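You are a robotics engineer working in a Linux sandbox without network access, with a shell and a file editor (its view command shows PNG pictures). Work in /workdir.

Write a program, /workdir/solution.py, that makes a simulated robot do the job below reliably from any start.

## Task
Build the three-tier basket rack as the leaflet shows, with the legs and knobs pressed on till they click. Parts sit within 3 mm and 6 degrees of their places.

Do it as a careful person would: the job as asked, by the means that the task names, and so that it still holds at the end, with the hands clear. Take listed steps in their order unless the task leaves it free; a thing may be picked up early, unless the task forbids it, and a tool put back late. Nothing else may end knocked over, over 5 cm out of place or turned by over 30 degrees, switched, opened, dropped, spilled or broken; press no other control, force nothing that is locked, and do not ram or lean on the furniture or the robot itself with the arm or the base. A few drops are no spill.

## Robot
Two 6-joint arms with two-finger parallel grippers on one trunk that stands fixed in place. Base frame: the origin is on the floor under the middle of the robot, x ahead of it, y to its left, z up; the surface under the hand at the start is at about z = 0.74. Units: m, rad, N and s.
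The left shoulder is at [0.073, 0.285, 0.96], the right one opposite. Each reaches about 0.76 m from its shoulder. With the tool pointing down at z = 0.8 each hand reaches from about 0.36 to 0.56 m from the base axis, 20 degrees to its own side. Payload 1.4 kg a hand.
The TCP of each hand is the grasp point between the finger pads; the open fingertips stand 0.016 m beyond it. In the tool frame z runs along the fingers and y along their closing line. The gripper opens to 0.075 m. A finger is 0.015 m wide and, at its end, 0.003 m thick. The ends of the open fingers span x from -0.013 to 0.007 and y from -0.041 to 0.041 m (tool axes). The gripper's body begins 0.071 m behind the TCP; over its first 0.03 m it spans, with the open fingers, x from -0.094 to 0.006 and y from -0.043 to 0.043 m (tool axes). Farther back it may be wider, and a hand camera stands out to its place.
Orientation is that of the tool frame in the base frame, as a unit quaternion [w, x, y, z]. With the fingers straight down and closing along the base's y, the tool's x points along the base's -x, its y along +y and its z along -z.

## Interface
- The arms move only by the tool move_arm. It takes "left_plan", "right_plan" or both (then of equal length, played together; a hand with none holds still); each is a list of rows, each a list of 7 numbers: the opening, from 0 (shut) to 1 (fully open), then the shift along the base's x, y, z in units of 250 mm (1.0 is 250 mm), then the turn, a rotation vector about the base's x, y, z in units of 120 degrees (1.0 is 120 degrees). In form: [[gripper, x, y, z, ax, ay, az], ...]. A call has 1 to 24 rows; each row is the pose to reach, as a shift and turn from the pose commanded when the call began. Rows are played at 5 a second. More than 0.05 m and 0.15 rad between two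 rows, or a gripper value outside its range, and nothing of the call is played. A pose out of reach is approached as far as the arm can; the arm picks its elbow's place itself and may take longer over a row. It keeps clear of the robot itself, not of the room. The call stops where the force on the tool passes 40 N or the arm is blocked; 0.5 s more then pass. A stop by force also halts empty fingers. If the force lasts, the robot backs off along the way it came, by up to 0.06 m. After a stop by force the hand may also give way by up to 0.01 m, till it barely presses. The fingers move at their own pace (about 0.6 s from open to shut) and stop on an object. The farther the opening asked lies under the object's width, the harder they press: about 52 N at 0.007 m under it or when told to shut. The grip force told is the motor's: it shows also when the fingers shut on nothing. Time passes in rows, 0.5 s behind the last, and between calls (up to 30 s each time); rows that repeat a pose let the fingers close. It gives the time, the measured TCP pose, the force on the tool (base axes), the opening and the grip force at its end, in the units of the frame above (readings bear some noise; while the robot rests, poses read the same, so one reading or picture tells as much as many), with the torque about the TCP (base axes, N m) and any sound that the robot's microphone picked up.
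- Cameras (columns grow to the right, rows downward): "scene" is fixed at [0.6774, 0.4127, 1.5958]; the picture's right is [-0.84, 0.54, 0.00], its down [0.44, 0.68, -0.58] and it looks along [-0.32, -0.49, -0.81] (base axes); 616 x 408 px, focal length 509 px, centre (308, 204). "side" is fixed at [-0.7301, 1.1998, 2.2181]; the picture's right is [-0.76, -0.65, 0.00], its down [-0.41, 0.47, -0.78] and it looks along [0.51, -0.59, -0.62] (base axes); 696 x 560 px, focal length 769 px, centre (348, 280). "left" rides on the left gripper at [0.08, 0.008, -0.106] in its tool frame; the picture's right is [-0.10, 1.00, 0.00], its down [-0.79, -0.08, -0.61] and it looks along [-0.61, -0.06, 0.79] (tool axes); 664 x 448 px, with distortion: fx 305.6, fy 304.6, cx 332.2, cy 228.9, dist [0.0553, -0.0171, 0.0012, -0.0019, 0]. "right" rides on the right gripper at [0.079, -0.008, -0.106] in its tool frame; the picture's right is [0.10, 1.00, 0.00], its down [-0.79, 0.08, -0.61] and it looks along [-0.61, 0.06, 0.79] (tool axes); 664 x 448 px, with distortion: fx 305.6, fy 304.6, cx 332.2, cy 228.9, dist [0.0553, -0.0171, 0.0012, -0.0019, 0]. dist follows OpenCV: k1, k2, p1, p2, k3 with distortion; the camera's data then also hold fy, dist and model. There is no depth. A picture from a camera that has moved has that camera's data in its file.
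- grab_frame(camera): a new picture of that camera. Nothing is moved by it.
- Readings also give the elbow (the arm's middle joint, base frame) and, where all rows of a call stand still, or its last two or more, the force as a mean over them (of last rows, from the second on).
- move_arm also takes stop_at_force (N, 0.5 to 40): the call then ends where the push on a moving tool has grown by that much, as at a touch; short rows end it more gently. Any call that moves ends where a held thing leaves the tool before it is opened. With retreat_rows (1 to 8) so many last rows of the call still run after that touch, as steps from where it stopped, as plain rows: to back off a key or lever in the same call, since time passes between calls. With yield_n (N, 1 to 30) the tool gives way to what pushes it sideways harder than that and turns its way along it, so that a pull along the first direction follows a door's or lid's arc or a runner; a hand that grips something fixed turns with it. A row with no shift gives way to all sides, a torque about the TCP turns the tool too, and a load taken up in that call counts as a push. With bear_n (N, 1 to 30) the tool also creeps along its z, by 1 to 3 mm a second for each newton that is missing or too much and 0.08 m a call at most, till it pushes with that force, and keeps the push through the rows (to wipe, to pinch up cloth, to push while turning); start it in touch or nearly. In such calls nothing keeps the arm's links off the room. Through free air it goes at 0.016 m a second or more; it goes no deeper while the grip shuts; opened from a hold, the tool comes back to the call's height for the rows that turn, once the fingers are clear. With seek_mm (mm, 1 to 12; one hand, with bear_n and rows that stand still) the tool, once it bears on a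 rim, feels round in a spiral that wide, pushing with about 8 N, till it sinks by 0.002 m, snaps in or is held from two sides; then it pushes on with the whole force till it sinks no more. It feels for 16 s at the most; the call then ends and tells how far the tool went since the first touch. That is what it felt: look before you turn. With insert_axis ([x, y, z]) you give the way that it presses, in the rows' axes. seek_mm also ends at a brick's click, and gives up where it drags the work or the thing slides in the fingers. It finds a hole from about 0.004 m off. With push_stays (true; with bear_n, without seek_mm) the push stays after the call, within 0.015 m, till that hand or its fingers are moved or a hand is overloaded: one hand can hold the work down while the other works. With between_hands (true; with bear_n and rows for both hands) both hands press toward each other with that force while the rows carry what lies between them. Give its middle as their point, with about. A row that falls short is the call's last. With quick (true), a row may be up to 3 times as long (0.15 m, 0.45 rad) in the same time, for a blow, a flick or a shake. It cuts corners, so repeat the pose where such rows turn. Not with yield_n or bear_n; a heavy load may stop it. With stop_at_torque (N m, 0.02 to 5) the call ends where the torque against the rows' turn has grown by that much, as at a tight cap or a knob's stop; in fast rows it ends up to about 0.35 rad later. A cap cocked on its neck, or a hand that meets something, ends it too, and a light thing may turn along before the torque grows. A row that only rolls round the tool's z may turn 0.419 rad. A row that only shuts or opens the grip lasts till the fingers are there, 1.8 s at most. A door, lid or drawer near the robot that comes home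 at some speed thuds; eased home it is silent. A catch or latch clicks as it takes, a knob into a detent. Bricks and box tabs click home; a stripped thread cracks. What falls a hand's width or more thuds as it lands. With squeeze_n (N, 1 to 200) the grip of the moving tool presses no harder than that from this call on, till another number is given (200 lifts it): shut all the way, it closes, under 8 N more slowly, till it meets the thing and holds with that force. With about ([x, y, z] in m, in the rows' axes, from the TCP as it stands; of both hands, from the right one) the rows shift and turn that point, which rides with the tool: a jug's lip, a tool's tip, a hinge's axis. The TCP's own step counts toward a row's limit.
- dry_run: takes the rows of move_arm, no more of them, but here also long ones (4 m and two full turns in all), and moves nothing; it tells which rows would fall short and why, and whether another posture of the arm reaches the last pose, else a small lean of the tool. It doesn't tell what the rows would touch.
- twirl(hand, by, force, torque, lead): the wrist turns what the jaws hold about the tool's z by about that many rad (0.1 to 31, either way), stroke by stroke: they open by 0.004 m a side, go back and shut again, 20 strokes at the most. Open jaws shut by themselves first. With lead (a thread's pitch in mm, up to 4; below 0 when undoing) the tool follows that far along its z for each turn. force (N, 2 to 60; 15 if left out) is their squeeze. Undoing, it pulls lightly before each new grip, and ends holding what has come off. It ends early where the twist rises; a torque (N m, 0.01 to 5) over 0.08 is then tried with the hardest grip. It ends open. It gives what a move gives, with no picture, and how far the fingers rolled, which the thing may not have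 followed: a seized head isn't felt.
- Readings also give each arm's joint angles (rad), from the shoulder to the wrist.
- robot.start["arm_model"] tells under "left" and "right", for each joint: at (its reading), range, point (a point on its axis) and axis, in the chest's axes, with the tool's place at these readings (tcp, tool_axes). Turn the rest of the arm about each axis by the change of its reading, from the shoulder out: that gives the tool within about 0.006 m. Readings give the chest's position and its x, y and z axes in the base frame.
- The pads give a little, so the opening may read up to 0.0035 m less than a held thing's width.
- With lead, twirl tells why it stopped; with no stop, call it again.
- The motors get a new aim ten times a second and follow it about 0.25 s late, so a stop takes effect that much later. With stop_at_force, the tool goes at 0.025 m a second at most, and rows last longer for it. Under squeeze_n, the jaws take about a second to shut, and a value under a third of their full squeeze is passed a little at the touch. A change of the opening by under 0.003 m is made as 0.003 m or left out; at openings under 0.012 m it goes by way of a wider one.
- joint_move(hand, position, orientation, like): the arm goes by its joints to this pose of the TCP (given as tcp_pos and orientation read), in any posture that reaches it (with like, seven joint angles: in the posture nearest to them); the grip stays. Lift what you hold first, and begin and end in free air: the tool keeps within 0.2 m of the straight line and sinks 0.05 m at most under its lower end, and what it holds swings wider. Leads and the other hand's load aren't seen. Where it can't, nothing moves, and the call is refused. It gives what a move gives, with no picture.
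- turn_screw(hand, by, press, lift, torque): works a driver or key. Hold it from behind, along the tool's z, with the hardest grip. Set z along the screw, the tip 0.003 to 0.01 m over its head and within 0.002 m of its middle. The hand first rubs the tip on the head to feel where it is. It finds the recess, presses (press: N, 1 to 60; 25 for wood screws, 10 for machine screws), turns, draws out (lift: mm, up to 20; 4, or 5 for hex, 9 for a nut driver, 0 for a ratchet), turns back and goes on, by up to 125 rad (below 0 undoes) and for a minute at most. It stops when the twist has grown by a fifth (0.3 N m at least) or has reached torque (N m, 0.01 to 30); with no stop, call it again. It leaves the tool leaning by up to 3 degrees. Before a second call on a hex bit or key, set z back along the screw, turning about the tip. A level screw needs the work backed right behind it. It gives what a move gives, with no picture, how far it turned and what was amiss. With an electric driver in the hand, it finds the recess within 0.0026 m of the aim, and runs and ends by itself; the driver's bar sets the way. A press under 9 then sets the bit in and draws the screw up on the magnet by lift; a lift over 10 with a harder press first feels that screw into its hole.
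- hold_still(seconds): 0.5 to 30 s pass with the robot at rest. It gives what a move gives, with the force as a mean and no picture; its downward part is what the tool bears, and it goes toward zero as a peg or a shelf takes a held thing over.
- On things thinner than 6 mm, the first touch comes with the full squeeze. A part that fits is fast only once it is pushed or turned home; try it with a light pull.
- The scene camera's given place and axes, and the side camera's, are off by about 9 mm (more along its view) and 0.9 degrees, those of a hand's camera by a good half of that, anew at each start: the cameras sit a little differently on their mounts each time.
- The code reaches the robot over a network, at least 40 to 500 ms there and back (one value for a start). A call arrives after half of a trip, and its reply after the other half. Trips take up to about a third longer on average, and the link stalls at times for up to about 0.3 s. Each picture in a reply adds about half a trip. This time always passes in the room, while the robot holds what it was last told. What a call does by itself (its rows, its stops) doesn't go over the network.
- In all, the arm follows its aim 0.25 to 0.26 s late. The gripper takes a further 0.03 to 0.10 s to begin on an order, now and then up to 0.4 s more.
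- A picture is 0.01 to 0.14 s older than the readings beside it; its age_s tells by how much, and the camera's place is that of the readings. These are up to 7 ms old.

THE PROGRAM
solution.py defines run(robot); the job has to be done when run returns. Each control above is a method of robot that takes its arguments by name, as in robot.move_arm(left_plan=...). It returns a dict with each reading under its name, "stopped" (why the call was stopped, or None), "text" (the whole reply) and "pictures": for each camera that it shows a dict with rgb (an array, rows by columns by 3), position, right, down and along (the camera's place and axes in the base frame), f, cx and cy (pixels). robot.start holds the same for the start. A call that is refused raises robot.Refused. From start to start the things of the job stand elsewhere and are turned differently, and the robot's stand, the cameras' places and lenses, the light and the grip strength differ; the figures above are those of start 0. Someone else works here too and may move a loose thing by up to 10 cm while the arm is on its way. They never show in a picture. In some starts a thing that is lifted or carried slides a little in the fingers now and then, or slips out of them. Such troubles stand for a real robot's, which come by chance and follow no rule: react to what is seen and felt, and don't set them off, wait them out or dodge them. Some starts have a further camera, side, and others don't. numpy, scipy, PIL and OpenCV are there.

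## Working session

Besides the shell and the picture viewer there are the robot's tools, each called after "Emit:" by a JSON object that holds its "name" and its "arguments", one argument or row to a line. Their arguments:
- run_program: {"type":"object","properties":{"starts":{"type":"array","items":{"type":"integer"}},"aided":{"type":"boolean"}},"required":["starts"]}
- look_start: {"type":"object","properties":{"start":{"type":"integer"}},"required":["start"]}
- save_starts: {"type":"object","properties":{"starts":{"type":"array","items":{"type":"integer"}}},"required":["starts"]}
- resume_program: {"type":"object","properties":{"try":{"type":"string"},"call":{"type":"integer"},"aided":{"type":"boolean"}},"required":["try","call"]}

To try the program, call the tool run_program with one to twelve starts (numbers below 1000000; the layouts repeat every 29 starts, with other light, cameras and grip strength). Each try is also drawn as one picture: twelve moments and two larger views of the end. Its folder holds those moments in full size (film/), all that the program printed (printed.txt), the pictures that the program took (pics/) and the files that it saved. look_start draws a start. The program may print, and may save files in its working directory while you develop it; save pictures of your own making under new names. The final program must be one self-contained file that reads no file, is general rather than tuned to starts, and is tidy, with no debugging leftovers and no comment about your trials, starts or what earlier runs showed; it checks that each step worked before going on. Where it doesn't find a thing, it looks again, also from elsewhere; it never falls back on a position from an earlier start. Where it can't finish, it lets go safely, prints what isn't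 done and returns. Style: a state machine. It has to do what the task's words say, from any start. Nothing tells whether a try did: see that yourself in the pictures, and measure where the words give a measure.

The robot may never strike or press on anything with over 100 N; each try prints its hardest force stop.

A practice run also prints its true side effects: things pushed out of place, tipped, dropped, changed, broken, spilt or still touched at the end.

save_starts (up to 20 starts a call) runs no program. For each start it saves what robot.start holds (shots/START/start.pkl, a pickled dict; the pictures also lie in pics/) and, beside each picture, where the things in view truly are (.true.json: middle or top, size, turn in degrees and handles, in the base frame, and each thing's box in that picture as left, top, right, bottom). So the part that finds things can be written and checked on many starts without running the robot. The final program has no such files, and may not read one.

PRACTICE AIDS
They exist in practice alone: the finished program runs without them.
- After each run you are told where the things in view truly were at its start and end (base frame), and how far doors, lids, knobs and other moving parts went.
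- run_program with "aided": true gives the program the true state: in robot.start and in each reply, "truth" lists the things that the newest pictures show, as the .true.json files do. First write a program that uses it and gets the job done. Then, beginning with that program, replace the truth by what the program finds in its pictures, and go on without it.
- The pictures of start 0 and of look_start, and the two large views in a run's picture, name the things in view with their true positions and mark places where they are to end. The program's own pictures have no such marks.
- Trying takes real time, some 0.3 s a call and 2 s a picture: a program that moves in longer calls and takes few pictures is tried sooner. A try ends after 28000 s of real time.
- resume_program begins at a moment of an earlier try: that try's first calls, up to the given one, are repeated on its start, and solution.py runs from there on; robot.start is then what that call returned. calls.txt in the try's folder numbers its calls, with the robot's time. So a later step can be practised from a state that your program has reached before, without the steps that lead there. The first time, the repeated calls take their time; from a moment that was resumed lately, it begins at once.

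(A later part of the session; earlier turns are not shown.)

```bash
cd /workdir && cat src/i_plan.py src/j_rig.py
```

```text
# ---------------------------------------------------------------- planning

STANDOFF = 0.045
CAMERA = np.array([0.08, 0, -0.106])
RANDOM = np.random.default_rng(1)


class Stance:
    """An arm with a grasp on a part: the part's pose, the arm's angles, how much this is disliked, and the part or
    seat that it is at."""

    def __init__(self, arm, grasp, place, q, cost):
        self.arm, self.grasp, self.place, self.q, self.cost = arm, grasp, place, q, cost
        self.tool = place @ grasp.tool
        self.at = None


class Plan:
    """How a part gets to a goal: taken up, perhaps given to the other hand and received there, and put in place."""

    def __init__(self, take, put, give=None, receive=None):
        self.take, self.put, self.give, self.receive = take, put, give, receive
        self.cost = take.cost + put.cost + (1.5 + give.cost + receive.cost if give else 0)


def backed(tools, distance):
    return tools @ pose(-distance * EZ)


def raised(tools, height):
    return pose(height * EZ) @ tools


def strain(q, slack):
    """How much a posture is disliked."""
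    return 0.04 / np.maximum(slack, 0.02) + 0.15 * q[..., 4] ** 2 + 0.04 * q[..., 5] ** 2


class Planner:
    def __init__(self, world):
        self.world = world
        self.pairs = {}

    def stances(self, arm, grasps, places, rise, skip, mating=False, press=0.0):
        """For each grasp that the arm can take on a part, and raise it with, the best stance. The places are poses of
        the part that look alike. When mating, the camera must see under the part; press is a force to be exerted."""
        tools = places[None] @ np.array([grasp.tool for grasp in grasps])[:, None]
        which, spin = np.nonzero(tools[..., 2, 2] < -0.45)
        tools = tools[which, spin]
        q, slack = arm.solve(tools)
        ok = slack > 0.1
        which, spin, tools, q, slack = (a[ok] for a in (which, spin, tools, q, slack))
        up, up_slack = arm.solve(raised(tools, rise))
        back, back_slack = arm.solve(backed(tools, STANDOFF))
        slack = np.minimum(slack, np.minimum(up_slack, back_slack) + 0.06)
        if press:
            slack = np.minimum(slack, arm.slack(q + arm.pushing(q, places[0, :3, 3], -press * EZ)) + 0.1)
        cost = strain(q, slack) + 1.5 * (1 + tools[:, 2, 2]) + np.array([grasp.cost for grasp in grasps])[which]
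        if mating:
            sight = unit(tools[:, :3, 3] + tools[:, :3, :3] @ CAMERA - tools[:, :3, 3] + 0.04 * EZ)
            cost += np.maximum(sight[:, 2] - 0.8, 0) * 8
        order = [k for k in np.argsort(cost) if slack[k] > 0.1]
        counts, chosen = {}, []
        for k in order:
            counts[which[k]] = counts.get(which[k], 0) + 1
            if counts[which[k]] in (1, 2, 4, 7, 11):
                chosen.append(k)
        best = {}
        if chosen:
            chosen = np.array(chosen)
            openings = np.array([grasps[j].opening for j in which[chosen]])
            parked = arm.other.balls(arm.other.parking, OPEN)
            room = np.full(len(chosen), FAR)
            for angles, spare in ((q, 0), ((2 * q + back) / 3, 1 * MM), (back, 6 * MM), (up, 1 * MM)):
                ok = room > 1.5 * MM
                if ok.any():
                    balls = arm.balls(angles[chosen[ok]], openings[ok])
                    room[ok] = np.minimum(room[ok], self.world.room(*balls, skip, parked) - spare)
            for k, clear in zip(chosen, room):
                total = cost[k] + 1.2 * MM / max(clear, MM)
                if clear > 1.5 * MM and total < (best[which[k]].cost if which[k] in best else np.inf):
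                    best[which[k]] = Stance(arm, grasps[which[k]], places[spin[k]], q[k], total)
        return sorted(best.values(), key=lambda stance: stance.cost)

    def connect(self, kind, takes, puts, skip, passing=True):
        """The best plan from any of the takes to any of the puts."""
        direct = [Plan(take, put) for take in takes for put in puts if take.grasp is put.grasp and take.arm is put.arm]
        best = min(direct, key=lambda plan: plan.cost, default=None)
        for arm in self.world.arms if passing else ():
            gives = [take for take in takes if take.arm is arm][:45]
            receives = [put for put in puts if put.arm is not arm][:30]
            if gives and receives:
                best = self.hand_over(kind, gives, receives, skip, best)
        return best

    def meetings(self, kind, first, second):
        """The poses, in the first hand's axes, at which a second hand can take a part from it, and how tight they are."""
        if (first, second) not in self.pairs:
            tools = inv(first.tool) @ kind.spins[::3 if kind.fold > 2 else 1] @ second.tool
            room = np.full(len(tools), FAR)
            for giver_back, opening, taker_back in ((0, first.opening, 0), (0, first.width, 0.015), (0.015, first.opening, 0)):
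                ok = room > 3 * MM
                if ok.any():
                    giver = gripper_balls(pose(-giver_back * EZ), opening)
                    taker = gripper_balls(backed(tools[ok], taker_back), second.opening)
                    gaps = ball_room(taker.reshape(-1, 3), giver, HAND[:, 3]).reshape(ok.sum(), -1) - HAND[:, 3]
                    room[ok] = np.minimum(room[ok], gaps.min(1))
            self.pairs[first, second] = [(tool, 4 * MM / clear) for tool, clear in zip(tools, room) if clear > 3 * MM]
        return self.pairs[first, second]

    def offers(self, arm, skip):
        """Tool poses at which an arm may hold something out to the other one, with their angles and costs."""
        n = 2500
        points = RANDOM.uniform([0.27, -0.2, 0.83], [0.46, 0.2, 1.08], (n, 3))
        azimuth = np.arctan2(points[:, 1] - arm.foot[1], points[:, 0] - arm.foot[0])
        tilt, swing, roll = RANDOM.uniform([-10, -50, -105], [85, 50, 105], (n, 3)).T * DEG
        tools = poses(points, turns(azimuth, 2) @ turns(math.pi - tilt, 1) @ turns(swing, 0) @ turns(roll, 2))
        q, slack = arm.solve(tools)
        slack = np.minimum(slack, arm.solve(backed(tools, STANDOFF))[1] + 0.06)
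        cost = strain(q, slack) + 4 * (points[:, 2] - 0.83) + 8 * np.maximum(0.33 - points[:, 0], 0)
        for body in self.world.standing():
            if body.kind is BASKET and body not in skip:
                local = np.abs(apply(inv(body.world()), points))
                cost += 0.7 * ((local[:, 0] < 0.125) & (local[:, 1] < 0.095))
        best = [k for k in np.argsort(cost) if slack[k] > 0.15][:1200]
        ok = self.world.room(*arm.balls(q[best], 0.04), skip) > 0.025
        return tools[best][ok], q[best][ok], cost[best][ok]

    def hand_over(self, kind, takes, puts, skip, best):
        """A plan by way of the other hand, if there is one that beats the best so far."""
        giver, taker = takes[0].arm, puts[0].arm
        pairs = sorted(((take, put) for take in takes for put in puts), key=lambda pair: pair[0].cost + pair[1].cost)
        offers, budget = None, 500
        for take, put in pairs:
            base = take.cost + put.cost + 1.5
            if budget < 0 or (best and base + 1.2 > best.cost):
                break
            for relative, tightness in self.meetings(kind, take.grasp, put.grasp):
                tools, qs, costs = offers = offers or self.offers(giver, skip)
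                budget -= 4 if best else 1
                likely = np.flatnonzero(tools[:, 2, :3] @ relative[:3, 2] < 0.1)
                q, slack = taker.solve(tools[likely] @ relative)
                back, back_slack = taker.solve(backed(tools[likely] @ relative, STANDOFF))
                slack = np.minimum(slack, back_slack + 0.06)
                extra = strain(q, slack) + tightness
                total = np.where(slack > 0.15, base + costs[likely] + extra, np.inf)
                for k in np.argsort(total)[:3]:
                    if total[k] >= (best.cost if best else np.inf):
                        break
                    place = tools[likely[k]] @ inv(take.grasp.tool)
                    holding = giver.balls(qs[likely[k]], take.grasp.width, apply(inv(take.grasp.tool), kind.skin))
                    coming = taker.balls(np.array([q[k], back[k]]), put.grasp.opening)
                    bare = giver.balls(qs[likely[k]], take.grasp.width)
                    if (self.world.room(*holding, skip) > 0.025 and self.world.room(*coming, skip).min() > 0.02
                            and self.world.room(*coming, skip, bare).min() > 3 * MM):
                        received = tools[likely[k]] @ relative @ inv(put.grasp.tool)
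                        best = Plan(take, put, Stance(giver, take.grasp, place, qs[likely[k]], costs[likely[k]]),
                                    Stance(taker, put.grasp, received, q[k], extra[k]))
                        break
        return best

    def lifted(self, arm, q, height):
        """Angles that hold the tool higher, and nearer to the arm's foot if they must."""
        tool = arm.tool(q)
        inward = unit((arm.foot - tool[:3, 3]) * [1, 1, 0])
        for pull in (0, 0.25, 0.5, 1):
            angles, slack = arm.solve(pose(height * (EZ + pull * inward)) @ tool)
            if slack > 0.04:
                return angles
        return q - [0, 2 * height, 0, 0, 0, 0]

    def route(self, arm, goal, opening, skip=(), margin=0.02):
        """Angles that lead the arm and its load to the goal with room to spare, or None."""
        start, load = arm.q, arm.load()
        other = arm.other.balls(arm.other.q, arm.other.opening, arm.other.load())
        ends = self.world.room(*arm.balls(np.array([start, goal]), opening, load), skip, other) - 1.5 * MM

        def clear(corners):
            path = spaced(corners, 0.03)
            centres, radii = arm.balls(path, opening, load)
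            gone, left = (np.linalg.norm(centres[:, :8] - centres[k, :8], axis=2).max(1) for k in (0, -1))
            needed = np.minimum(margin, np.minimum(ends[0] + 0.15 * gone, ends[1] + 0.15 * left))
            return (self.world.room(centres, radii, skip, other) >= needed).all()

        def exits(q):
            return ([[]] + [[self.lifted(arm, q, height)] for height in (0.04, 0.08, 0.14, 0.22)]
                    + [[self.lifted(arm, q, 0.03), self.lifted(arm, q, height)] for height in (0.1, 0.2)]
                    + [[angles] for angles, slack in zip(*arm.solve(np.array([backed(arm.tool(q), d) for d in (0.05, 0.1)])))
                       if slack > 0.04])

        outs = [[start] + way for way in exits(start) if not way or clear([start] + way)]
        ins = [way[::-1] + [goal] for way in exits(goal) if not way or clear(way[::-1] + [goal])]
        options = sorted((a + b for a in outs for b in ins), key=length_of)
        for corners in options[:30]:
            if clear(corners):
                return corners
        low, high = np.minimum(start, goal) - [0.5, 0.7, 0.3, 0.6, 0.4, 0.4], np.maximum(start, goal) + 0.4
        vias = RANDOM.uniform(np.maximum(low, arm.limits[:, 0] + 0.1), np.minimum(high, arm.limits[:, 1] - 0.1), (400, 6))
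        vias = vias[(np.abs(vias[:, 4]) < 1.2) & (vias[:, 2] > 0.4)]
        vias = vias[self.world.room(*arm.balls(vias, opening, load), skip, other) > 0.03]
        for via in sorted(vias, key=lambda via: length_of([start, via, goal]))[:40]:
            first = next((way for way in outs[::2] if clear(way + [via])), None)
            second = first and next((way for way in ins[::2] if clear([via] + way)), None)
            if second:
                return first + [via] + second
        return self.route(arm, goal, opening, skip, 0.008) if margin > 0.01 else None


LEVERS = np.array([1.0, 1.0, 0.8, 0.55, 0.45, 0.35])


def length_of(corners):
    return np.linalg.norm(np.diff(corners, axis=0) * LEVERS, axis=1).sum()


def spaced(corners, step):
    """Angles along a path of corners, at most a step apart."""
    path = [np.asarray(corners[0])]
    for a, b in zip(corners, corners[1:]):
        n = int(length_of([a, b]) / step) + 1
        path += [a + (b - a) * (k + 1) / n for k in range(n)]


# ---------------------------------------------------------------- talking to the robot

SHAKE = np.array([9, 25, -22, 24, 16, 14]) * 1e-3


class Trouble(Exception):
    """A step didn't go as planned."""


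class Lost(Trouble):
    """The rack isn't where it was."""


class Stopped(Trouble):
    """A move ended early."""

    def __init__(self, arm, why):
        super().__init__(f"the {arm.side} arm was stopped: {why}")
        self.arm = arm


class Rig:
    """The two arms and the cameras. The joints are springs with friction, so the motors are told to aim beyond where
    a joint should go, and are shaken to rest where it must be exact."""

    def __init__(self, robot):
        self.robot = robot
        self.arms = [Arm(side, robot.start) for side in ("left", "right")]
        self.cameras = {}
        self.tables = {}
        self.clicks = 0
        for arm, other in zip(self.arms, self.arms[::-1]):
            arm.other = other
            picture = robot.start["pictures"][arm.side]
            view = View(picture, inv(arm.reading) @ camera_pose(picture), arm.node)
            Fit([view], {view: [4.5 * MM] * 3 + [0.006] * 3}, arm.fingers(), reach=30)
            arm.mount = view.place

    def play(self, arm, aims, opening=None):
        """Have the motors aim at these angles, one after the other."""
        arm.opening = min(arm.opening if opening is None else opening, OPEN)
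        rows = [arm.aim]
        for aim in aims:
            step = gap(arm.commanded(aim), arm.commanded(rows[-1]))
            n = int(max(np.linalg.norm(step[:3]) / 0.048, np.linalg.norm(step[3:]) / 0.145)) + 1
            rows += list(np.linspace(rows[-1], aim, n + 1)[1:])
        rows = rows[1:]
        while rows:
            start = arm.commanded(arm.aim)
            steps = [gap(tool, start) for tool in arm.commanded(np.array(rows[:24]))]
            count = next((k for k, step in enumerate(steps) if np.linalg.norm(step[3:]) > 2.0), len(steps))
            plan = [[arm.opening / OPEN] + list(step[:3] / 0.25) + list(step[3:] / (120 * DEG)) for step in steps[:count]]
            reply = self.robot.move_arm(**{arm.side + "_plan": [[float(x) for x in row] for row in plan]})
            arm.aim, rows = rows[count - 1], rows[count:]
            self.hear(reply)
            if reply["stopped"]:
                arm.aim, arm.adrift = arm.q, True
                raise Stopped(arm, reply["stopped"])
            if any(self.has_lost(each) for each in self.arms):
                raise Trouble("a part has slipped out of the fingers")

    @staticmethod
    def has_lost(arm):
        return arm.held is not None and arm.width < 0.4 * arm.grasp.width

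    def hear(self, reply):
        for arm in self.arms:
            arm.read(reply)
            arm.update()
        self.clicks += sum(str(reply.get("heard")).count(sound) for sound in ("click", "snap"))

    @staticmethod
    def paced(arm, corners):
        """Angles along a path of corners, as far apart as the rows may be, with a soft start and end."""
        path = [corners[0]]
        for a, b in zip(corners, corners[1:]):
            tools = arm.commanded(np.linspace(a, b, 7))
            steps = np.array([gap(*pair) for pair in zip(tools, tools[1:])])
            rows = 6 * max(np.linalg.norm(steps[:, :3], axis=1).max() / 0.04, np.linalg.norm(steps[:, 3:], axis=1).max() / 0.13)
            path += list(np.linspace(a, b, int(rows) + 2)[1:])
        if length_of(path[-2:]) > 0.035:
            path.insert(-1, 0.3 * path[-2] + 0.7 * path[-1])
        if length_of(path[:2]) > 0.035 and arm.held:
            path.insert(1, 0.7 * path[0] + 0.3 * path[1])

    def move(self, arm, corners, opening=None, shake=0.0):
        """Draw the joints along a path against their friction; with shake, end by shaking them to rest."""
        path = arm.trail = self.paced(arm, [arm.q] + list(corners))
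        aims, lead = [], np.zeros(6)
        for q, step in zip(path[1:], np.diff(path, axis=0)):
            way = np.clip(step / 0.003, -1, 1)
            lead = way + (1 - np.abs(way)) * lead
            aims.append(q + lead * FRICTION)
        aims += [path[-1] + SHAKE * size * (-1) ** k for k, size in enumerate(np.arange(shake, 0.01, -0.125))]
        self.play(arm, np.array(aims + [path[-1]] * (shake > 0)) - arm.sag, opening)
        if arm.adrift and shake > 0.7 and not (arm.held and arm.held.kind is BASKET):
            arm.aim, arm.adrift = arm.q - arm.sag, False
        if shake >= 1:  # DEV
            log("  sag", (arm.q - arm.aim) * 1e3, "miss", arm.jacobian(arm.q)[:3] @ (arm.q - path[-1]) * 1e3)

    def push(self, arm, q, point, force, shake=0.0):
        """From these angles, push with a force at a point of the held part and ease off. Counts the clicks heard."""
        lean, clicks = arm.pushing(q, point, force), self.clicks
        shares = [(0.3, 0), (0.65, 0), (1, 1), (1, -1), (1, 0.7), (1, -0.4), (0.5, 0), (0.2, 0), (0.04, 0), (0.04, 0)]
        arm.trail = np.array([arm.q])
        self.play(arm, [q - arm.sag + lean * share + SHAKE * shake * size for share, size in shares])
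        return self.clicks - clicks

    def grip(self, arm, opening):
        self.play(arm, [arm.aim] * 2, opening)

    def picture(self, camera):
        return self.robot.grab_frame(camera=camera)["pictures"][camera]

    def toned(self, view, camera):
        colour = view.table_colour()
        if colour is not None:
            self.tables[camera] = colour.astype(np.float32)
        view.table = self.tables.get(camera, view.table)
        return view

    def look(self, arm):
        """A picture from a hand's camera, with the robot left out."""
        view = View(self.picture(arm.side), arm.mount, arm.node)
        view.cover(arm.gripper() + arm.other.gripper(), 2)
        centres, radii = arm.other.balls(arm.other.q, arm.other.width)
        view.cover_balls(centres[radii > 0.014], radii[radii > 0.014])
        return self.toned(view, arm.side)

    def overlook(self, camera):
        """A picture from a fixed camera, with the arms left out."""
        picture = self.picture(camera)
        view = View(picture, self.cameras.setdefault(camera, camera_pose(picture)))
        for arm in self.arms:
            centres, radii = arm.balls(arm.q, arm.width)
            view.cover_balls(centres, radii + 0.015)
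        return self.toned(view, camera)


class Mover:
    """Moves an arm through free air, with the other one out of its way."""

    def __init__(self, rig, planner):
        self.rig, self.planner = rig, planner

    def reach(self, arm, q, opening=None, skip=(), shake=0.0):
        """Go to these angles by any free way, and say whether there was one."""
        if not arm.other.held and q is not arm.parking:
            self.park(arm.other)
        corners = self.planner.route(arm, q, arm.width if opening is None else max(opening, arm.width), skip)
        if corners:
            self.rig.move(arm, corners[1:], opening, shake)
        return bool(corners)

    def travel(self, arm, q, opening=None, skip=(), shake=0.0):
        if not self.reach(arm, q, opening, skip, shake):
            raise Trouble(f"the {arm.side} arm finds no free way")

    def back_out(self, arm):
        """Go back a little along the way that the arm came."""
        reached = np.linalg.norm((arm.trail - arm.q) * LEVERS, axis=1).argmin()
        way = [q for q in arm.trail[:reached + 1][::-1] if length_of([q, arm.q]) < 0.2]
        if way:
            self.rig.move(arm, way, shake=0.75)

    def park(self, arm):
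        if length_of([arm.q, arm.parking]) > 0.08:
            self.travel(arm, arm.parking)

    def glide(self, arm, *tools, shake=0.0, step=10 * MM):
        """Take the tool in straight lines through poses nearby."""
        path = []
        for start, end in zip((arm.node.place,) + tools, tools):
            way = gap(end, start)
            count = int(np.linalg.norm(way * [1, 1, 1, 0.1, 0.1, 0.1]) / step) + 1
            path += [arm.angles(nudge(start, way * (k + 1) / count)) for k in range(count)]
        self.rig.move(arm, path, shake=shake)
```

```bash
cd /workdir && cat src/k_scout.py src/l_hands.py
```

```text
# ---------------------------------------------------------------- looking for the parts

SURE = 0.2


class Scout:
    """Keeps the world's list of parts true to the pictures."""

    def __init__(self, rig, world, mover):
        self.rig, self.world, self.mover = rig, world, mover
        self.spots = CELLS[3:-6:2, 4:-4:2, 0].reshape(-1, 3)
        self.unseen = np.where(self.spots[:, 1] < 0.42, 1.0, 0.2)

    def of(self, kind, colour):
        """The parts of a kind, the surest first."""
        return sorted((part for part in self.world.bodies() if part.kind is kind and part.colour == colour),
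                      key=lambda part: -part.trust())

    def missing(self):
        return [(kind, colour) for kind, colour, count in KIT
                if sum(part.trust() >= SURE for part in self.of(kind, colour)) < count]

    def observe(self, view, known_only=False):
        """Follow, drop and add loose parts by what a picture shows."""
        doubts = []
        for part in [part for part in self.world.parts if part.parent is None and not part.built]:
            seen = self.follow(view, part)
            if seen.shown > 0.5 and seen.score < 0.8:
                doubts.append((part, seen))
        lacking = [] if known_only else self.missing()
        for kind, colour, count in KIT:
            doubted = [(part, seen) for part, seen in doubts if part.kind is kind and part.colour == colour]
            if not doubted and ((kind, colour) not in lacking or kind is DIVIDER and (HOLDER, "wood") in lacking):
                continue
            known = [body for part in self.world.parts if all(part is not d for d, _ in doubted)
                     for body in [part] + part.contents]
            for new in find(view, kind, colour, known):
                old = next((d for d in doubted if np.linalg.norm(d[0].middle() - new.middle()) < 0.03), None)
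                if old:
                    doubted.remove(old)
                    if new.score > old[1].score + 0.03:
                        old[0].place = new.place
                    old[0].credit(new.score)
                elif self.plausible(new):
                    new.credit(new.score)
                    self.world.parts.append(new)
            for part, seen in doubted:
                if seen.score < 0.45:
                    self.world.remove(part)
            for extra in self.of(kind, colour)[count + (count > 1):]:
                self.world.remove(extra)
        self.world.carve(view)

    def follow(self, view, part):
        """Fit a known part to a picture, and keep the fit if it is good and from about as near as the last."""
        others = self.world.bodies()
        before = part.place
        if Evidence(view, part, others).shown < 0.12:
            return Evidence(view, part, others)
        seen = settle_on(view, part, [body for body in others if body not in part.contents], 7, loose(0.004, 0.08))
        distance = np.linalg.norm(part.middle() - view.world()[:3, 3]) / max(seen.shown, 0.1) ** 0.5
        moved = np.linalg.norm(part.place[:3, 3] - before[:3, 3]) > 0.01 * (1 + distance)
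        if seen.score > 0.6 and (distance < 1.3 * part.distance or moved and seen.score > 0.8):
            part.place, part.distance = part.kind.level(part.place, before), distance
        else:
            part.place = before
        if seen.shown > 0.5 and seen.score >= 0.8:
            part.credit(seen.score)
        return seen

    def plausible(self, part):
        """Whether a new part lies on the bench and clear of the others."""
        skin = apply(part.place, part.kind.skin)
        return skin[:, 0].min() > BENCH_LOW[0] - 0.01 and all(
            body.shape.distance(apply(inv(body.world()), skin)).min() > -2.5 * MM for body in self.world.standing())

    def viewpoint(self, arm, points, weights, count=300, heights=(0.88, 1.02)):
        """Angles from which a hand's camera sees much of these points, nearby and from above."""
        centre = points[RANDOM.choice(len(points), count, p=weights / weights.sum())]
        azimuth = np.arctan2(centre[:, 1] - arm.foot[1], centre[:, 0] - arm.foot[0])
        tilt, swing, roll = RANDOM.uniform([-15, -35, -90], [45, 35, 90], (count, 3)).T * DEG
        axes = turns(azimuth, 2) @ turns(math.pi - tilt, 1) @ turns(swing, 0) @ turns(roll, 2)
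        sight = axes @ unit(np.array([-0.3, 0, 1]))
        drop = RANDOM.uniform(*heights, count) + 0.1 - centre[:, 2]
        eyes = centre + sight * (drop / np.minimum(sight[:, 2], -0.3))[:, None] + RANDOM.normal(0, 0.02, (count, 3))
        tools = poses(eyes - axes @ CAMERA, axes)
        q, slack = arm.solve(tools)
        ok = (slack > 0.1) & (sight[:, 2] < -0.6)
        if ok.any():
            ok[ok] = self.world.room(*arm.balls(q[ok], OPEN), other=arm.other.balls(arm.other.parking, OPEN)) > 0.03
        gains = []
        for camera in tools[ok] @ arm.mount:
            seen = apply(inv(camera), points)
            x, y = (seen[:, :2] / np.maximum(seen[:, 2:], 1e-3)).T
            shown = (np.abs(x) < 0.95) & (y > -0.66) & (y < 0.12)
            gains.append((weights * shown / np.maximum(np.linalg.norm(seen, axis=1), 0.3) ** 2).sum())
        return [q[ok][k] for k in np.argsort(gains)[::-1][:4]]

    def visit(self, arm, viewpoints):
        """A picture from the first of these viewpoints that the arm can get to, fixed in the base frame."""
        for q in viewpoints:
            if self.mover.reach(arm, q, OPEN, shake=0.75):
                view = self.rig.look(arm)
                view.attach(None)
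                return view
        return None

    def note(self, view):
        """Mark the spots of the bench that a picture showed well."""
        pixels, ok = view.shown(apply(inv(view.world()), self.spots))
        eye = view.world()[:3, 3]
        ok &= np.linalg.norm(self.spots - eye, axis=1) < 0.5
        for body in self.world.standing():
            into = inv(body.world())
            ok[ok] = np.isinf(body.shape.hit(apply(into, eye), (self.spots[ok] - eye) @ into[:3, :3].T))
        self.unseen[ok] *= 0.1

    def survey(self):
        """Look at the baskets from both hands to learn the arms' faults, and find the parts in these pictures."""
        self.world.carve(self.rig.overlook("scene"))
        for arm in self.rig.arms[::-1]:
            self.mover.park(arm)
        fixed = [self.rig.overlook(camera) for camera in ("scene", "side") if camera in self.rig.robot.start["pictures"]]
        wide = loose(0.02, 0.2, 0.012, 0.05)
        for view in fixed:
            self.world.carve(view)
        rough = [part for kind, colour, _ in KIT[:3] for part in find(fixed[0], kind, colour, [], rests=kind.rests[:1], free=wide)[:1]]
        corners = np.array([apply(part.place, corner) for part in rough for corner in POSTS]).reshape(-1, 3)
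        shots, sightings, unknown = [], [], np.where(self.world.clean(self.spots), 0.4, 1.5)
        for arm in self.rig.arms:
            count, weights = 0, np.where(np.linalg.norm(corners - arm.foot, axis=1) < 0.78, 25.0, 0.1)
            for _ in range(8):
                near = np.linalg.norm(self.spots - arm.foot, axis=1) < 0.7
                view = self.visit(arm, self.viewpoint(arm, np.vstack([self.spots, corners]),
                                                      np.append(self.unseen * near * unknown + 1e-3, weights), 120))
                if view:
                    shots.append((arm, arm.q, view))
                    self.note(view)
                    weights[view.shown(apply(inv(view.place), corners))[1]] *= 0.7
                    found = self.sightings(arm, view, wide)
                    sightings += found
                    count += bool(found)
                if count == 4:
                    break
        if not sightings:
            raise Trouble("no basket can be seen")
        for colour, place in calibrate(self.rig.arms, sightings).items():
            self.world.parts.append(Part(BASKET, colour, place))
            self.world.parts[-1].credit(1.0)
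        self.world.unknown[:], self.world.cleanness[:] = True, 0
        for camera, view in zip(list(self.rig.cameras), fixed):
            Fit([view], {view: [0.012] * 3 + [0.02] * 3}, self.world.parts, reach=20)
            self.rig.cameras[camera] = view.place
        for arm, q, view in shots:
            view.place = arm.tool(q) @ arm.mount
            self.observe(view)
        for view in fixed:
            self.world.carve(view)
        for arm in self.rig.arms:
            arm.update()

    @staticmethod
    def sightings(arm, view, free):
        found = []
        for kind, colour, _ in KIT[:3]:
            for part in find(view, kind, colour, [], rests=kind.rests[:1], free=free, least=0.76)[:1]:
                fit = Fit([view], {part: 2 * free}, [part], reach=3)
                turn = np.kron(np.eye(2), arm.node.place[:3, :3].T)
                found.append((arm, arm.q, colour, inv(arm.node.place) @ part.place, turn @ fit.spread(part) @ turn.T))
        return found

    def focus(self, arm, part):
        """Find a part anew from close by."""
        whole = part.parent if isinstance(part.parent, Part) else part
        whole.distance = 1.0
        view = self.rig.look(arm)
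        self.observe(view)
        if whole not in self.world.parts:
            self.doubt(whole)
            raise Trouble(f"the {whole.kind.name} isn't where it was")
        seen = Evidence(view, part, self.world.bodies())
        log("focus", part.kind.name, f"shown {seen.shown:.2f} score {seen.score:.2f}")
        if seen.score < 0.6:
            self.doubt(whole)
            raise Trouble(f"the {part.kind.name} can't be made out")

    def doubt(self, part):
        """Have the next search look for a part again, first where it was."""
        part.credits = 0.0
        self.unseen += 30 * np.exp(-(np.linalg.norm((self.spots - part.middle())[:, :2], axis=1) / 0.1) ** 2)

    def forget(self, part):
        self.doubt(part)
        self.world.remove(part)

    def search(self):
        """Take one more picture of where the bench has been seen least."""
        unknown = np.where(self.world.clean(self.spots), 0.2, 1)
        wants = [self.unseen * unknown * (np.linalg.norm(self.spots - arm.foot, axis=1) < 0.76) for arm in self.rig.arms]
        arm, weights = max(zip(self.rig.arms, wants), key=lambda pair: pair[1].sum() * RANDOM.uniform(0.5, 1))
        view = self.visit(arm, self.viewpoint(arm, self.spots, weights + 1e-9))
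        if view:
            self.observe(view)
            self.note(view)
        self.unseen *= 0.9
        self.unseen += 0.002


# ---------------------------------------------------------------- the rack

PITCH = 101.2 * MM
STUD = 12 * MM
HOVER = 8 * MM
PRESSES = (19, 23, 27, 31)


class Seat(Node):
    """Where a part is to go. Over the last `depth` of its way down it slides on to what is there. A cup is brought
    in sideways, along its seat's y, till it leans on the wall."""

    def __init__(self, kind, colour, place, parent=None, depth=0.0):
        super().__init__(place, parent)
        self.kind, self.colour, self.depth = kind, colour, depth
        self.ghost = Part(kind, colour, np.eye(4), self)
        self.part = None
        self.rise = max(depth + HOVER, 0.02)
        self.clicks = parent is not None and kind in (LEG, KNOB)
        self.sideways = EY * (parent is not None and kind is CUP)

    def over(self, height, short=0.0):
        return raised(self.world() @ pose(-short * self.sideways), height)


def leaflet():
    """The leaflet's steps, each a list of seats. The first seat is the rack's site on the bench."""
    steps, basket = [], None
    for colour, post in (("green", (LEG, "white")), ("yellow", (LEG, "white")), ("red", (KNOB, "black"))):
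        basket = Seat(BASKET, colour, pose(PITCH * EZ), basket, STUD if basket else 0.0)
        steps += [[basket], [Seat(DIVIDER, "white", flat_pose(0, 0, FLOOR, 90 * DEG), basket, 36 * MM)],
                  [Seat(*post, pose(point), basket, STUD) for point in POSTS]]
    return steps + [[Seat(CUP, "blue", flat_pose(end * 113 * MM, 0, 0, end * 90 * DEG), basket, 16 * MM) for end in (-1, 1)]]


# ---------------------------------------------------------------- what the hands do

ARM_PLAY = np.array([1.5 * MM] * 3 + [0.3 * DEG] * 3)
PINCH_PLAY = np.array([3 * MM, 0.4 * MM, 3 * MM, 0.7 * DEG, 4 * DEG, 0.7 * DEG])


def slides(shift, step, turn):
    """A lattice of the ways in which a part can slide between the pads (mm and degrees)."""
    shifts = np.arange(-shift, shift + 0.1, step) * MM
    return np.array([(x, 0, z, 0, angle * DEG, 0) for x in shifts for z in shifts[::2] for angle in np.arange(-turn, turn + 1, 2.5 * step)])


SLIDES = (slides(9, 0.75, 15), slides(24, 1.5, 60))


def lift_of(part):
    return 0.03 if part.world()[2, 3] > TABLE + 4 * MM and part.kind in (DIVIDER, BASKET, CUP) else 0.02


def size_of(way):
    """The length of a nudge, a degree counting about as much as a millimetre."""
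    return np.linalg.norm(way * [1, 1, 1, 0.05, 0.05, 0.05])


class Hands:
    def __init__(self, rig, world, planner, mover, scout):
        self.rig, self.world, self.planner, self.mover, self.scout = rig, world, planner, mover, scout

    def take(self, stance):
        """Look at a part from close by, grip it and lift it."""
        arm, grasp, part = stance.arm, stance.grasp, stance.at
        arm.trim = np.eye(4)
        for _ in range(3):
            before = stance.tool
            self.mover.travel(arm, arm.angles(backed(before, STANDOFF)), grasp.opening, shake=0.75)
            self.scout.focus(arm, part)
            place = part.kind.nearest_spin(part.world(), stance.place)
            stances = self.planner.stances(arm, [grasp], place[None], lift_of(part), [part])
            if not stances:
                raise Trouble(f"there is no room to grip the {part.kind.name} that way")
            stance = stances[0]
            log("restance", gap(stance.tool, before) * S6)
            if size_of(gap(stance.tool, before)) < 8 * MM:
                break
        lift = lift_of(part)
        self.close(arm, part, grasp, stance.place)
        self.mover.glide(arm, raised(arm.node.place, lift))

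    def close(self, arm, part, grasp, place):
        """Move in and shut the fingers on a part that is at this pose."""
        self.mover.glide(arm, backed(place @ grasp.tool, 0.025), place @ grasp.tool, shake=0.625)
        log("at grasp", gap(arm.node.place, place @ grasp.tool) * S6)
        self.rig.grip(arm, 0.0)
        log("closed", arm.width * 1e3, grasp.width * 1e3)
        if not max(grasp.width - 4.5 * MM, MM) < arm.width < grasp.width + 2 * MM:
            self.rig.grip(arm, grasp.opening)
            self.mover.glide(arm, backed(arm.node.place, STANDOFF))
            raise Trouble(f"the fingers didn't get the {part.kind.name}")
        self.world.remove(part)
        self.world.parts.append(part)
        off = gap(inv(arm.node.place) @ place @ grasp.tool, np.eye(4))
        arm.pinch.place = nudge(np.eye(4), off * [1, 0, 1, 0, 1, 0])
        part.place, part.parent = inv(grasp.tool), arm.pinch
        arm.held, arm.grasp = part, grasp

    def hand_over(self, give, receive):
        """One hand holds the part out, and the other takes it."""
        giver, taker, part = give.arm, receive.arm, give.arm.held
        self.mover.travel(giver, give.q, shake=0.75)
        self.sight(giver)
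        taker.trim = np.eye(4)
        place = part.kind.nearest_spin(part.world(), receive.place)
        self.mover.travel(taker, taker.angles(backed(place @ receive.grasp.tool, STANDOFF)), receive.grasp.opening, shake=0.75)
        view = self.rig.look(taker)
        before = taker.node.place  # DEV
        Fit([view], {taker.node: 1.5 * ARM_PLAY}, [part] + giver.fingers(), self.world.bodies(), reach=3)
        log("  pass fit", gap(taker.node.place, before) * S6, Evidence(view, part, self.world.bodies()).__dict__)
        show(view, [part] + giver.fingers())
        taker.trim = taker.node.place @ inv(taker.tool(taker.q))
        self.close(taker, part, receive.grasp, place)
        self.let_go(giver)
        self.mover.park(giver)

    def let_go(self, arm):
        """Open the fingers and draw them back."""
        arm.held, arm.sag = None, SAG
        self.rig.grip(arm, arm.grasp.opening)
        self.mover.glide(arm, backed(arm.node.place, STANDOFF))

    def find_held(self, view, arm):
        """Find how the part lies in the fingers."""
        part, others, before = arm.held, self.world.bodies(), arm.pinch.place
        for lattice, play in zip(SLIDES, (PINCH_PLAY, PINCH_PLAY * [4, 1, 4, 1, 5, 1])):
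            arm.pinch.place = before
            if part.kind is not BASKET or lattice is SLIDES[1]:
                view.scan(part, arm.pinch, lattice, play)
            Fit([view], {arm.pinch: play}, [part], others, reach=30 if part.kind is BASKET else 3)
            seen = Evidence(view, part, others)
            log("  held", part.kind.name, f"shown {seen.shown:.2f} score {seen.score:.2f} edges {seen.edges:.2f}", gap(arm.pinch.place, before) * S6)
            if seen.edges > 0.62:
                return
        show(view, [part], others)
        arm.pinch.place = before
        raise Trouble(f"the {part.kind.name} in the fingers can't be made out")

    def find_rack(self, view, arm, basket):
        """Find where the hand is by a basket of the rack. Returns the play of what was moved, and the parts to see."""
        others, site = self.world.bodies(), basket.chain()[-1]
        free = {arm.node: ARM_PLAY, basket: loose(0.5 * MM, 0.3 * DEG, 0.5 * MM, 0.3 * DEG),
                site: loose(3 * MM, 2 * DEG, 0.01 * MM, 0.01 * DEG)}
        for reach in (12, 30):
            fit = Fit([view], free, [basket.part], others, reach)
            seen = Evidence(view, basket.part, others)
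            log("  rack", f"shown {seen.shown:.2f} score {seen.score:.2f} edges {seen.edges:.2f}", [gap(n.place, p) * S6 for n, p in zip(fit.free, fit.priors)])
            if seen.score > 0.72:
                return free, [part for part in self.world.parts if part.built and basket in part.chain()]
            show(view, [basket.part], others)
            fit.undo()
        raise Lost(f"the {basket.colour} basket isn't where it was")

    def sight(self, arm, seat=None):
        """Find in a picture how the part lies in the fingers, and where the hand is by the basket that has the seat."""
        view = self.rig.look(arm)
        self.find_held(view, arm)
        free, bodies = self.find_rack(view, arm, seat.parent) if seat and seat.parent else ({}, [])
        Fit([view], {arm.pinch: PINCH_PLAY, **free}, [arm.held] + bodies, self.world.bodies(), reach=3)
        arm.trim = arm.node.place @ inv(arm.tool(arm.q))
        show(view, [arm.held] + bodies, self.world.bodies())
        if size_of(gap(arm.pinch.place, np.eye(4))) > 9 * MM:
            raise Trouble(f"the {arm.held.kind.name} has slid in the fingers")

    def tool_for(self, arm, place):
        """The tool's pose that has the held part at a pose that looks like this one."""
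        return arm.held.kind.nearest_spin(place, arm.held.world()) @ inv(arm.pinch.place @ arm.held.place)

    def miss(self, arm, place):
        return gap(arm.held.world(), arm.held.kind.nearest_spin(place, arm.held.world()))

    def hover(self, stance):
        """Carry the part to just over its seat."""
        arm, seat = stance.arm, stance.at
        place = seat.kind.nearest_spin(seat.over(seat.rise, 12 * MM), stance.place)
        self.mover.travel(arm, arm.angles(place @ inv(arm.pinch.place @ arm.held.place)), shake=1.0)
        if seat.kind is BASKET and not arm.adrift:
            arm.sag = arm.q - arm.aim

    def lay(self, stance):
        """Set the held part down on the bench."""
        arm, part, seat = stance.arm, stance.arm.held, stance.at
        self.hover(stance)
        self.sight(arm)
        self.mover.glide(arm, self.tool_for(arm, seat.over(4 * MM)))
        self.mover.glide(arm, self.tool_for(arm, seat.over(-1.5 * MM)), shake=0.5, step=3 * MM)
        log("laid", self.miss(arm, seat.world()) * S6)
        part.place, part.parent = part.kind.level(part.world(), part.kind.nearest_spin(seat.world(), part.world())), None
        self.let_go(arm)
        self.scout.focus(arm, part)

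    def peek(self, arm, seat):
        """Look past a held basket, from wherever nearby most of the rack's top shows."""
        view, centre = self.rig.look(arm), self.tool_for(arm, seat.over(seat.rise + 4 * MM))
        others, here, options = self.world.bodies(), arm.node.place, []
        below = [part for part in self.world.parts if part.built and seat.parent in part.chain()]
        for shift in ring(0, 0, 0, 0.04, 8):
            tool = pose(shift) @ centre
            q, slack = arm.solve(inv(arm.trim) @ tool)
            if slack > 0.05 and self.world.room(*arm.balls(q, arm.width, arm.load())) > 6 * MM:
                arm.node.place = tool
                options.append((sum(len(view.outline(part, others)[0]) for part in below), tool))
        arm.node.place = here
        log("peek", [count for count, _ in options])
        self.mover.glide(arm, max(options, key=lambda option: option[0], default=(0, centre))[1], shake=1.0)
        self.sight(arm, seat)
        self.mover.glide(arm, self.tool_for(arm, seat.over(seat.rise)))

    def align(self, arm, seat, dither):
        """Bring the part to just over where it starts to slide on."""
        for _ in range(3):
            self.mover.glide(arm, self.tool_for(arm, dither @ seat.over(seat.depth + 4 * MM, 5 * MM)), shake=1.0)
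            sag = arm.q - arm.aim
            self.sight(arm, None if seat.kind is BASKET else seat)
            miss = self.miss(arm, dither @ seat.over(seat.depth + 4 * MM, 5 * MM))
            log("aligned", miss * S6)
            if size_of(miss * [1, 1, 0.3, 0.5, 0.5, 1]) < 1.1 * MM:
                break
            arm.sag = (arm.sag + sag) / 2

    def enter(self, arm, seat, dither):
        """Lower the part gently and say whether it went on."""
        tools = [self.tool_for(arm, dither @ seat.over(height, -1.0 * MM)) for height in (seat.depth + 3 * MM, seat.depth - 6 * MM, 0)]
        self.mover.glide(arm, *tools, step=2.5 * MM if seat.depth < 0.02 else 4 * MM)
        log("down", self.miss(arm, seat.world()) * S6, arm.force)
        point = (arm.node.place[:3, 3] + seat.world()[:3, 3]) / 2 if seat.kind is BASKET else seat.world()[:3, 3]
        self.rig.push(arm, arm.angles(tools[-1]), point, -3.5 * EZ, shake=0.7)
        log("nudged", self.miss(arm, seat.world()) * S6, arm.force)
        self.sight(arm, None if seat.kind is BASKET else seat)
        miss = self.miss(arm, seat.world())
        log("seen", miss * S6)
        return miss[2] < 4.5 * MM and np.linalg.norm(miss[:2]) < 3 * MM and np.linalg.norm(miss[3:]) < (2.5 if seat.kind is BASKET else 6) * DEG

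    def press(self, arm, seat):
        """Press harder and harder till the part clicks. The push leans toward the rack's middle, lest the rack tip."""
        point, site = seat.world()[:3, 3], seat.chain()[-1].world()[:3, 3]
        way = unit(unit((site - point) * [1, 1, 0]) * 0.1 - EZ)
        q = arm.angles(self.tool_for(arm, seat.world()))
        for force in PRESSES:
            clicks = self.rig.push(arm, q, point, force * way)
            log("pressed", force, clicks, self.miss(arm, seat.world()) * S6)
            if clicks:
                return
        raise Trouble(f"the {seat.kind.name} doesn't click")

    def mate(self, stance):
        """Slide the held part on to its seat, press it home if it is to click, and let go."""
        arm, part, seat = stance.arm, stance.arm.held, stance.at
        self.hover(stance)
        for attempt in range(5):
            dither = pose(min(attempt, 1) * 1.2 * MM * ring(0, 0, 0, 1, 4)[attempt % 4])
            if seat.kind is BASKET:
                self.peek(arm, seat)
            else:
                self.sight(arm, seat)
            self.align(arm, seat, dither)
            if self.enter(arm, seat, dither):
                break
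            self.mover.glide(arm, raised(arm.node.place, seat.rise - self.miss(arm, seat.world())[2]), shake=0.75)
        else:
            raise Trouble(f"the {seat.kind.name} won't go on")
        if seat.clicks:
            self.press(arm, seat)
        part.place, part.parent = seat.kind.nearest_spin(seat.world(), part.world()), None
        self.let_go(arm)

    def check(self, arm, part, seat):
        """Whether a picture shows the part on its seat."""
        view, others = self.rig.look(arm), self.world.bodies()
        free, bodies = ({arm.node: ARM_PLAY}, []) if seat.kind is BASKET else self.find_rack(view, arm, seat.parent)
        part.place = seat.kind.nearest_spin(seat.world(), part.place)
        Fit([view], {part: loose(2 * MM, 2 * DEG, 2 * MM, 2 * DEG)}, [part], others, reach=3 if part.colour == "white" else 12)
        Fit([view], {part: loose(2 * MM, 2 * DEG, 2 * MM, 2 * DEG), **free}, [part] + bodies, others, reach=3)
        seen, miss = Evidence(view, part, others), gap(part.place, seat.kind.nearest_spin(seat.world(), part.place))
        log("CHECK", part.kind.name, f"shown {seen.shown:.2f} score {seen.score:.2f} edges {seen.edges:.2f}", miss * S6)
        show(view, [part] + bodies, others)
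        return True
```

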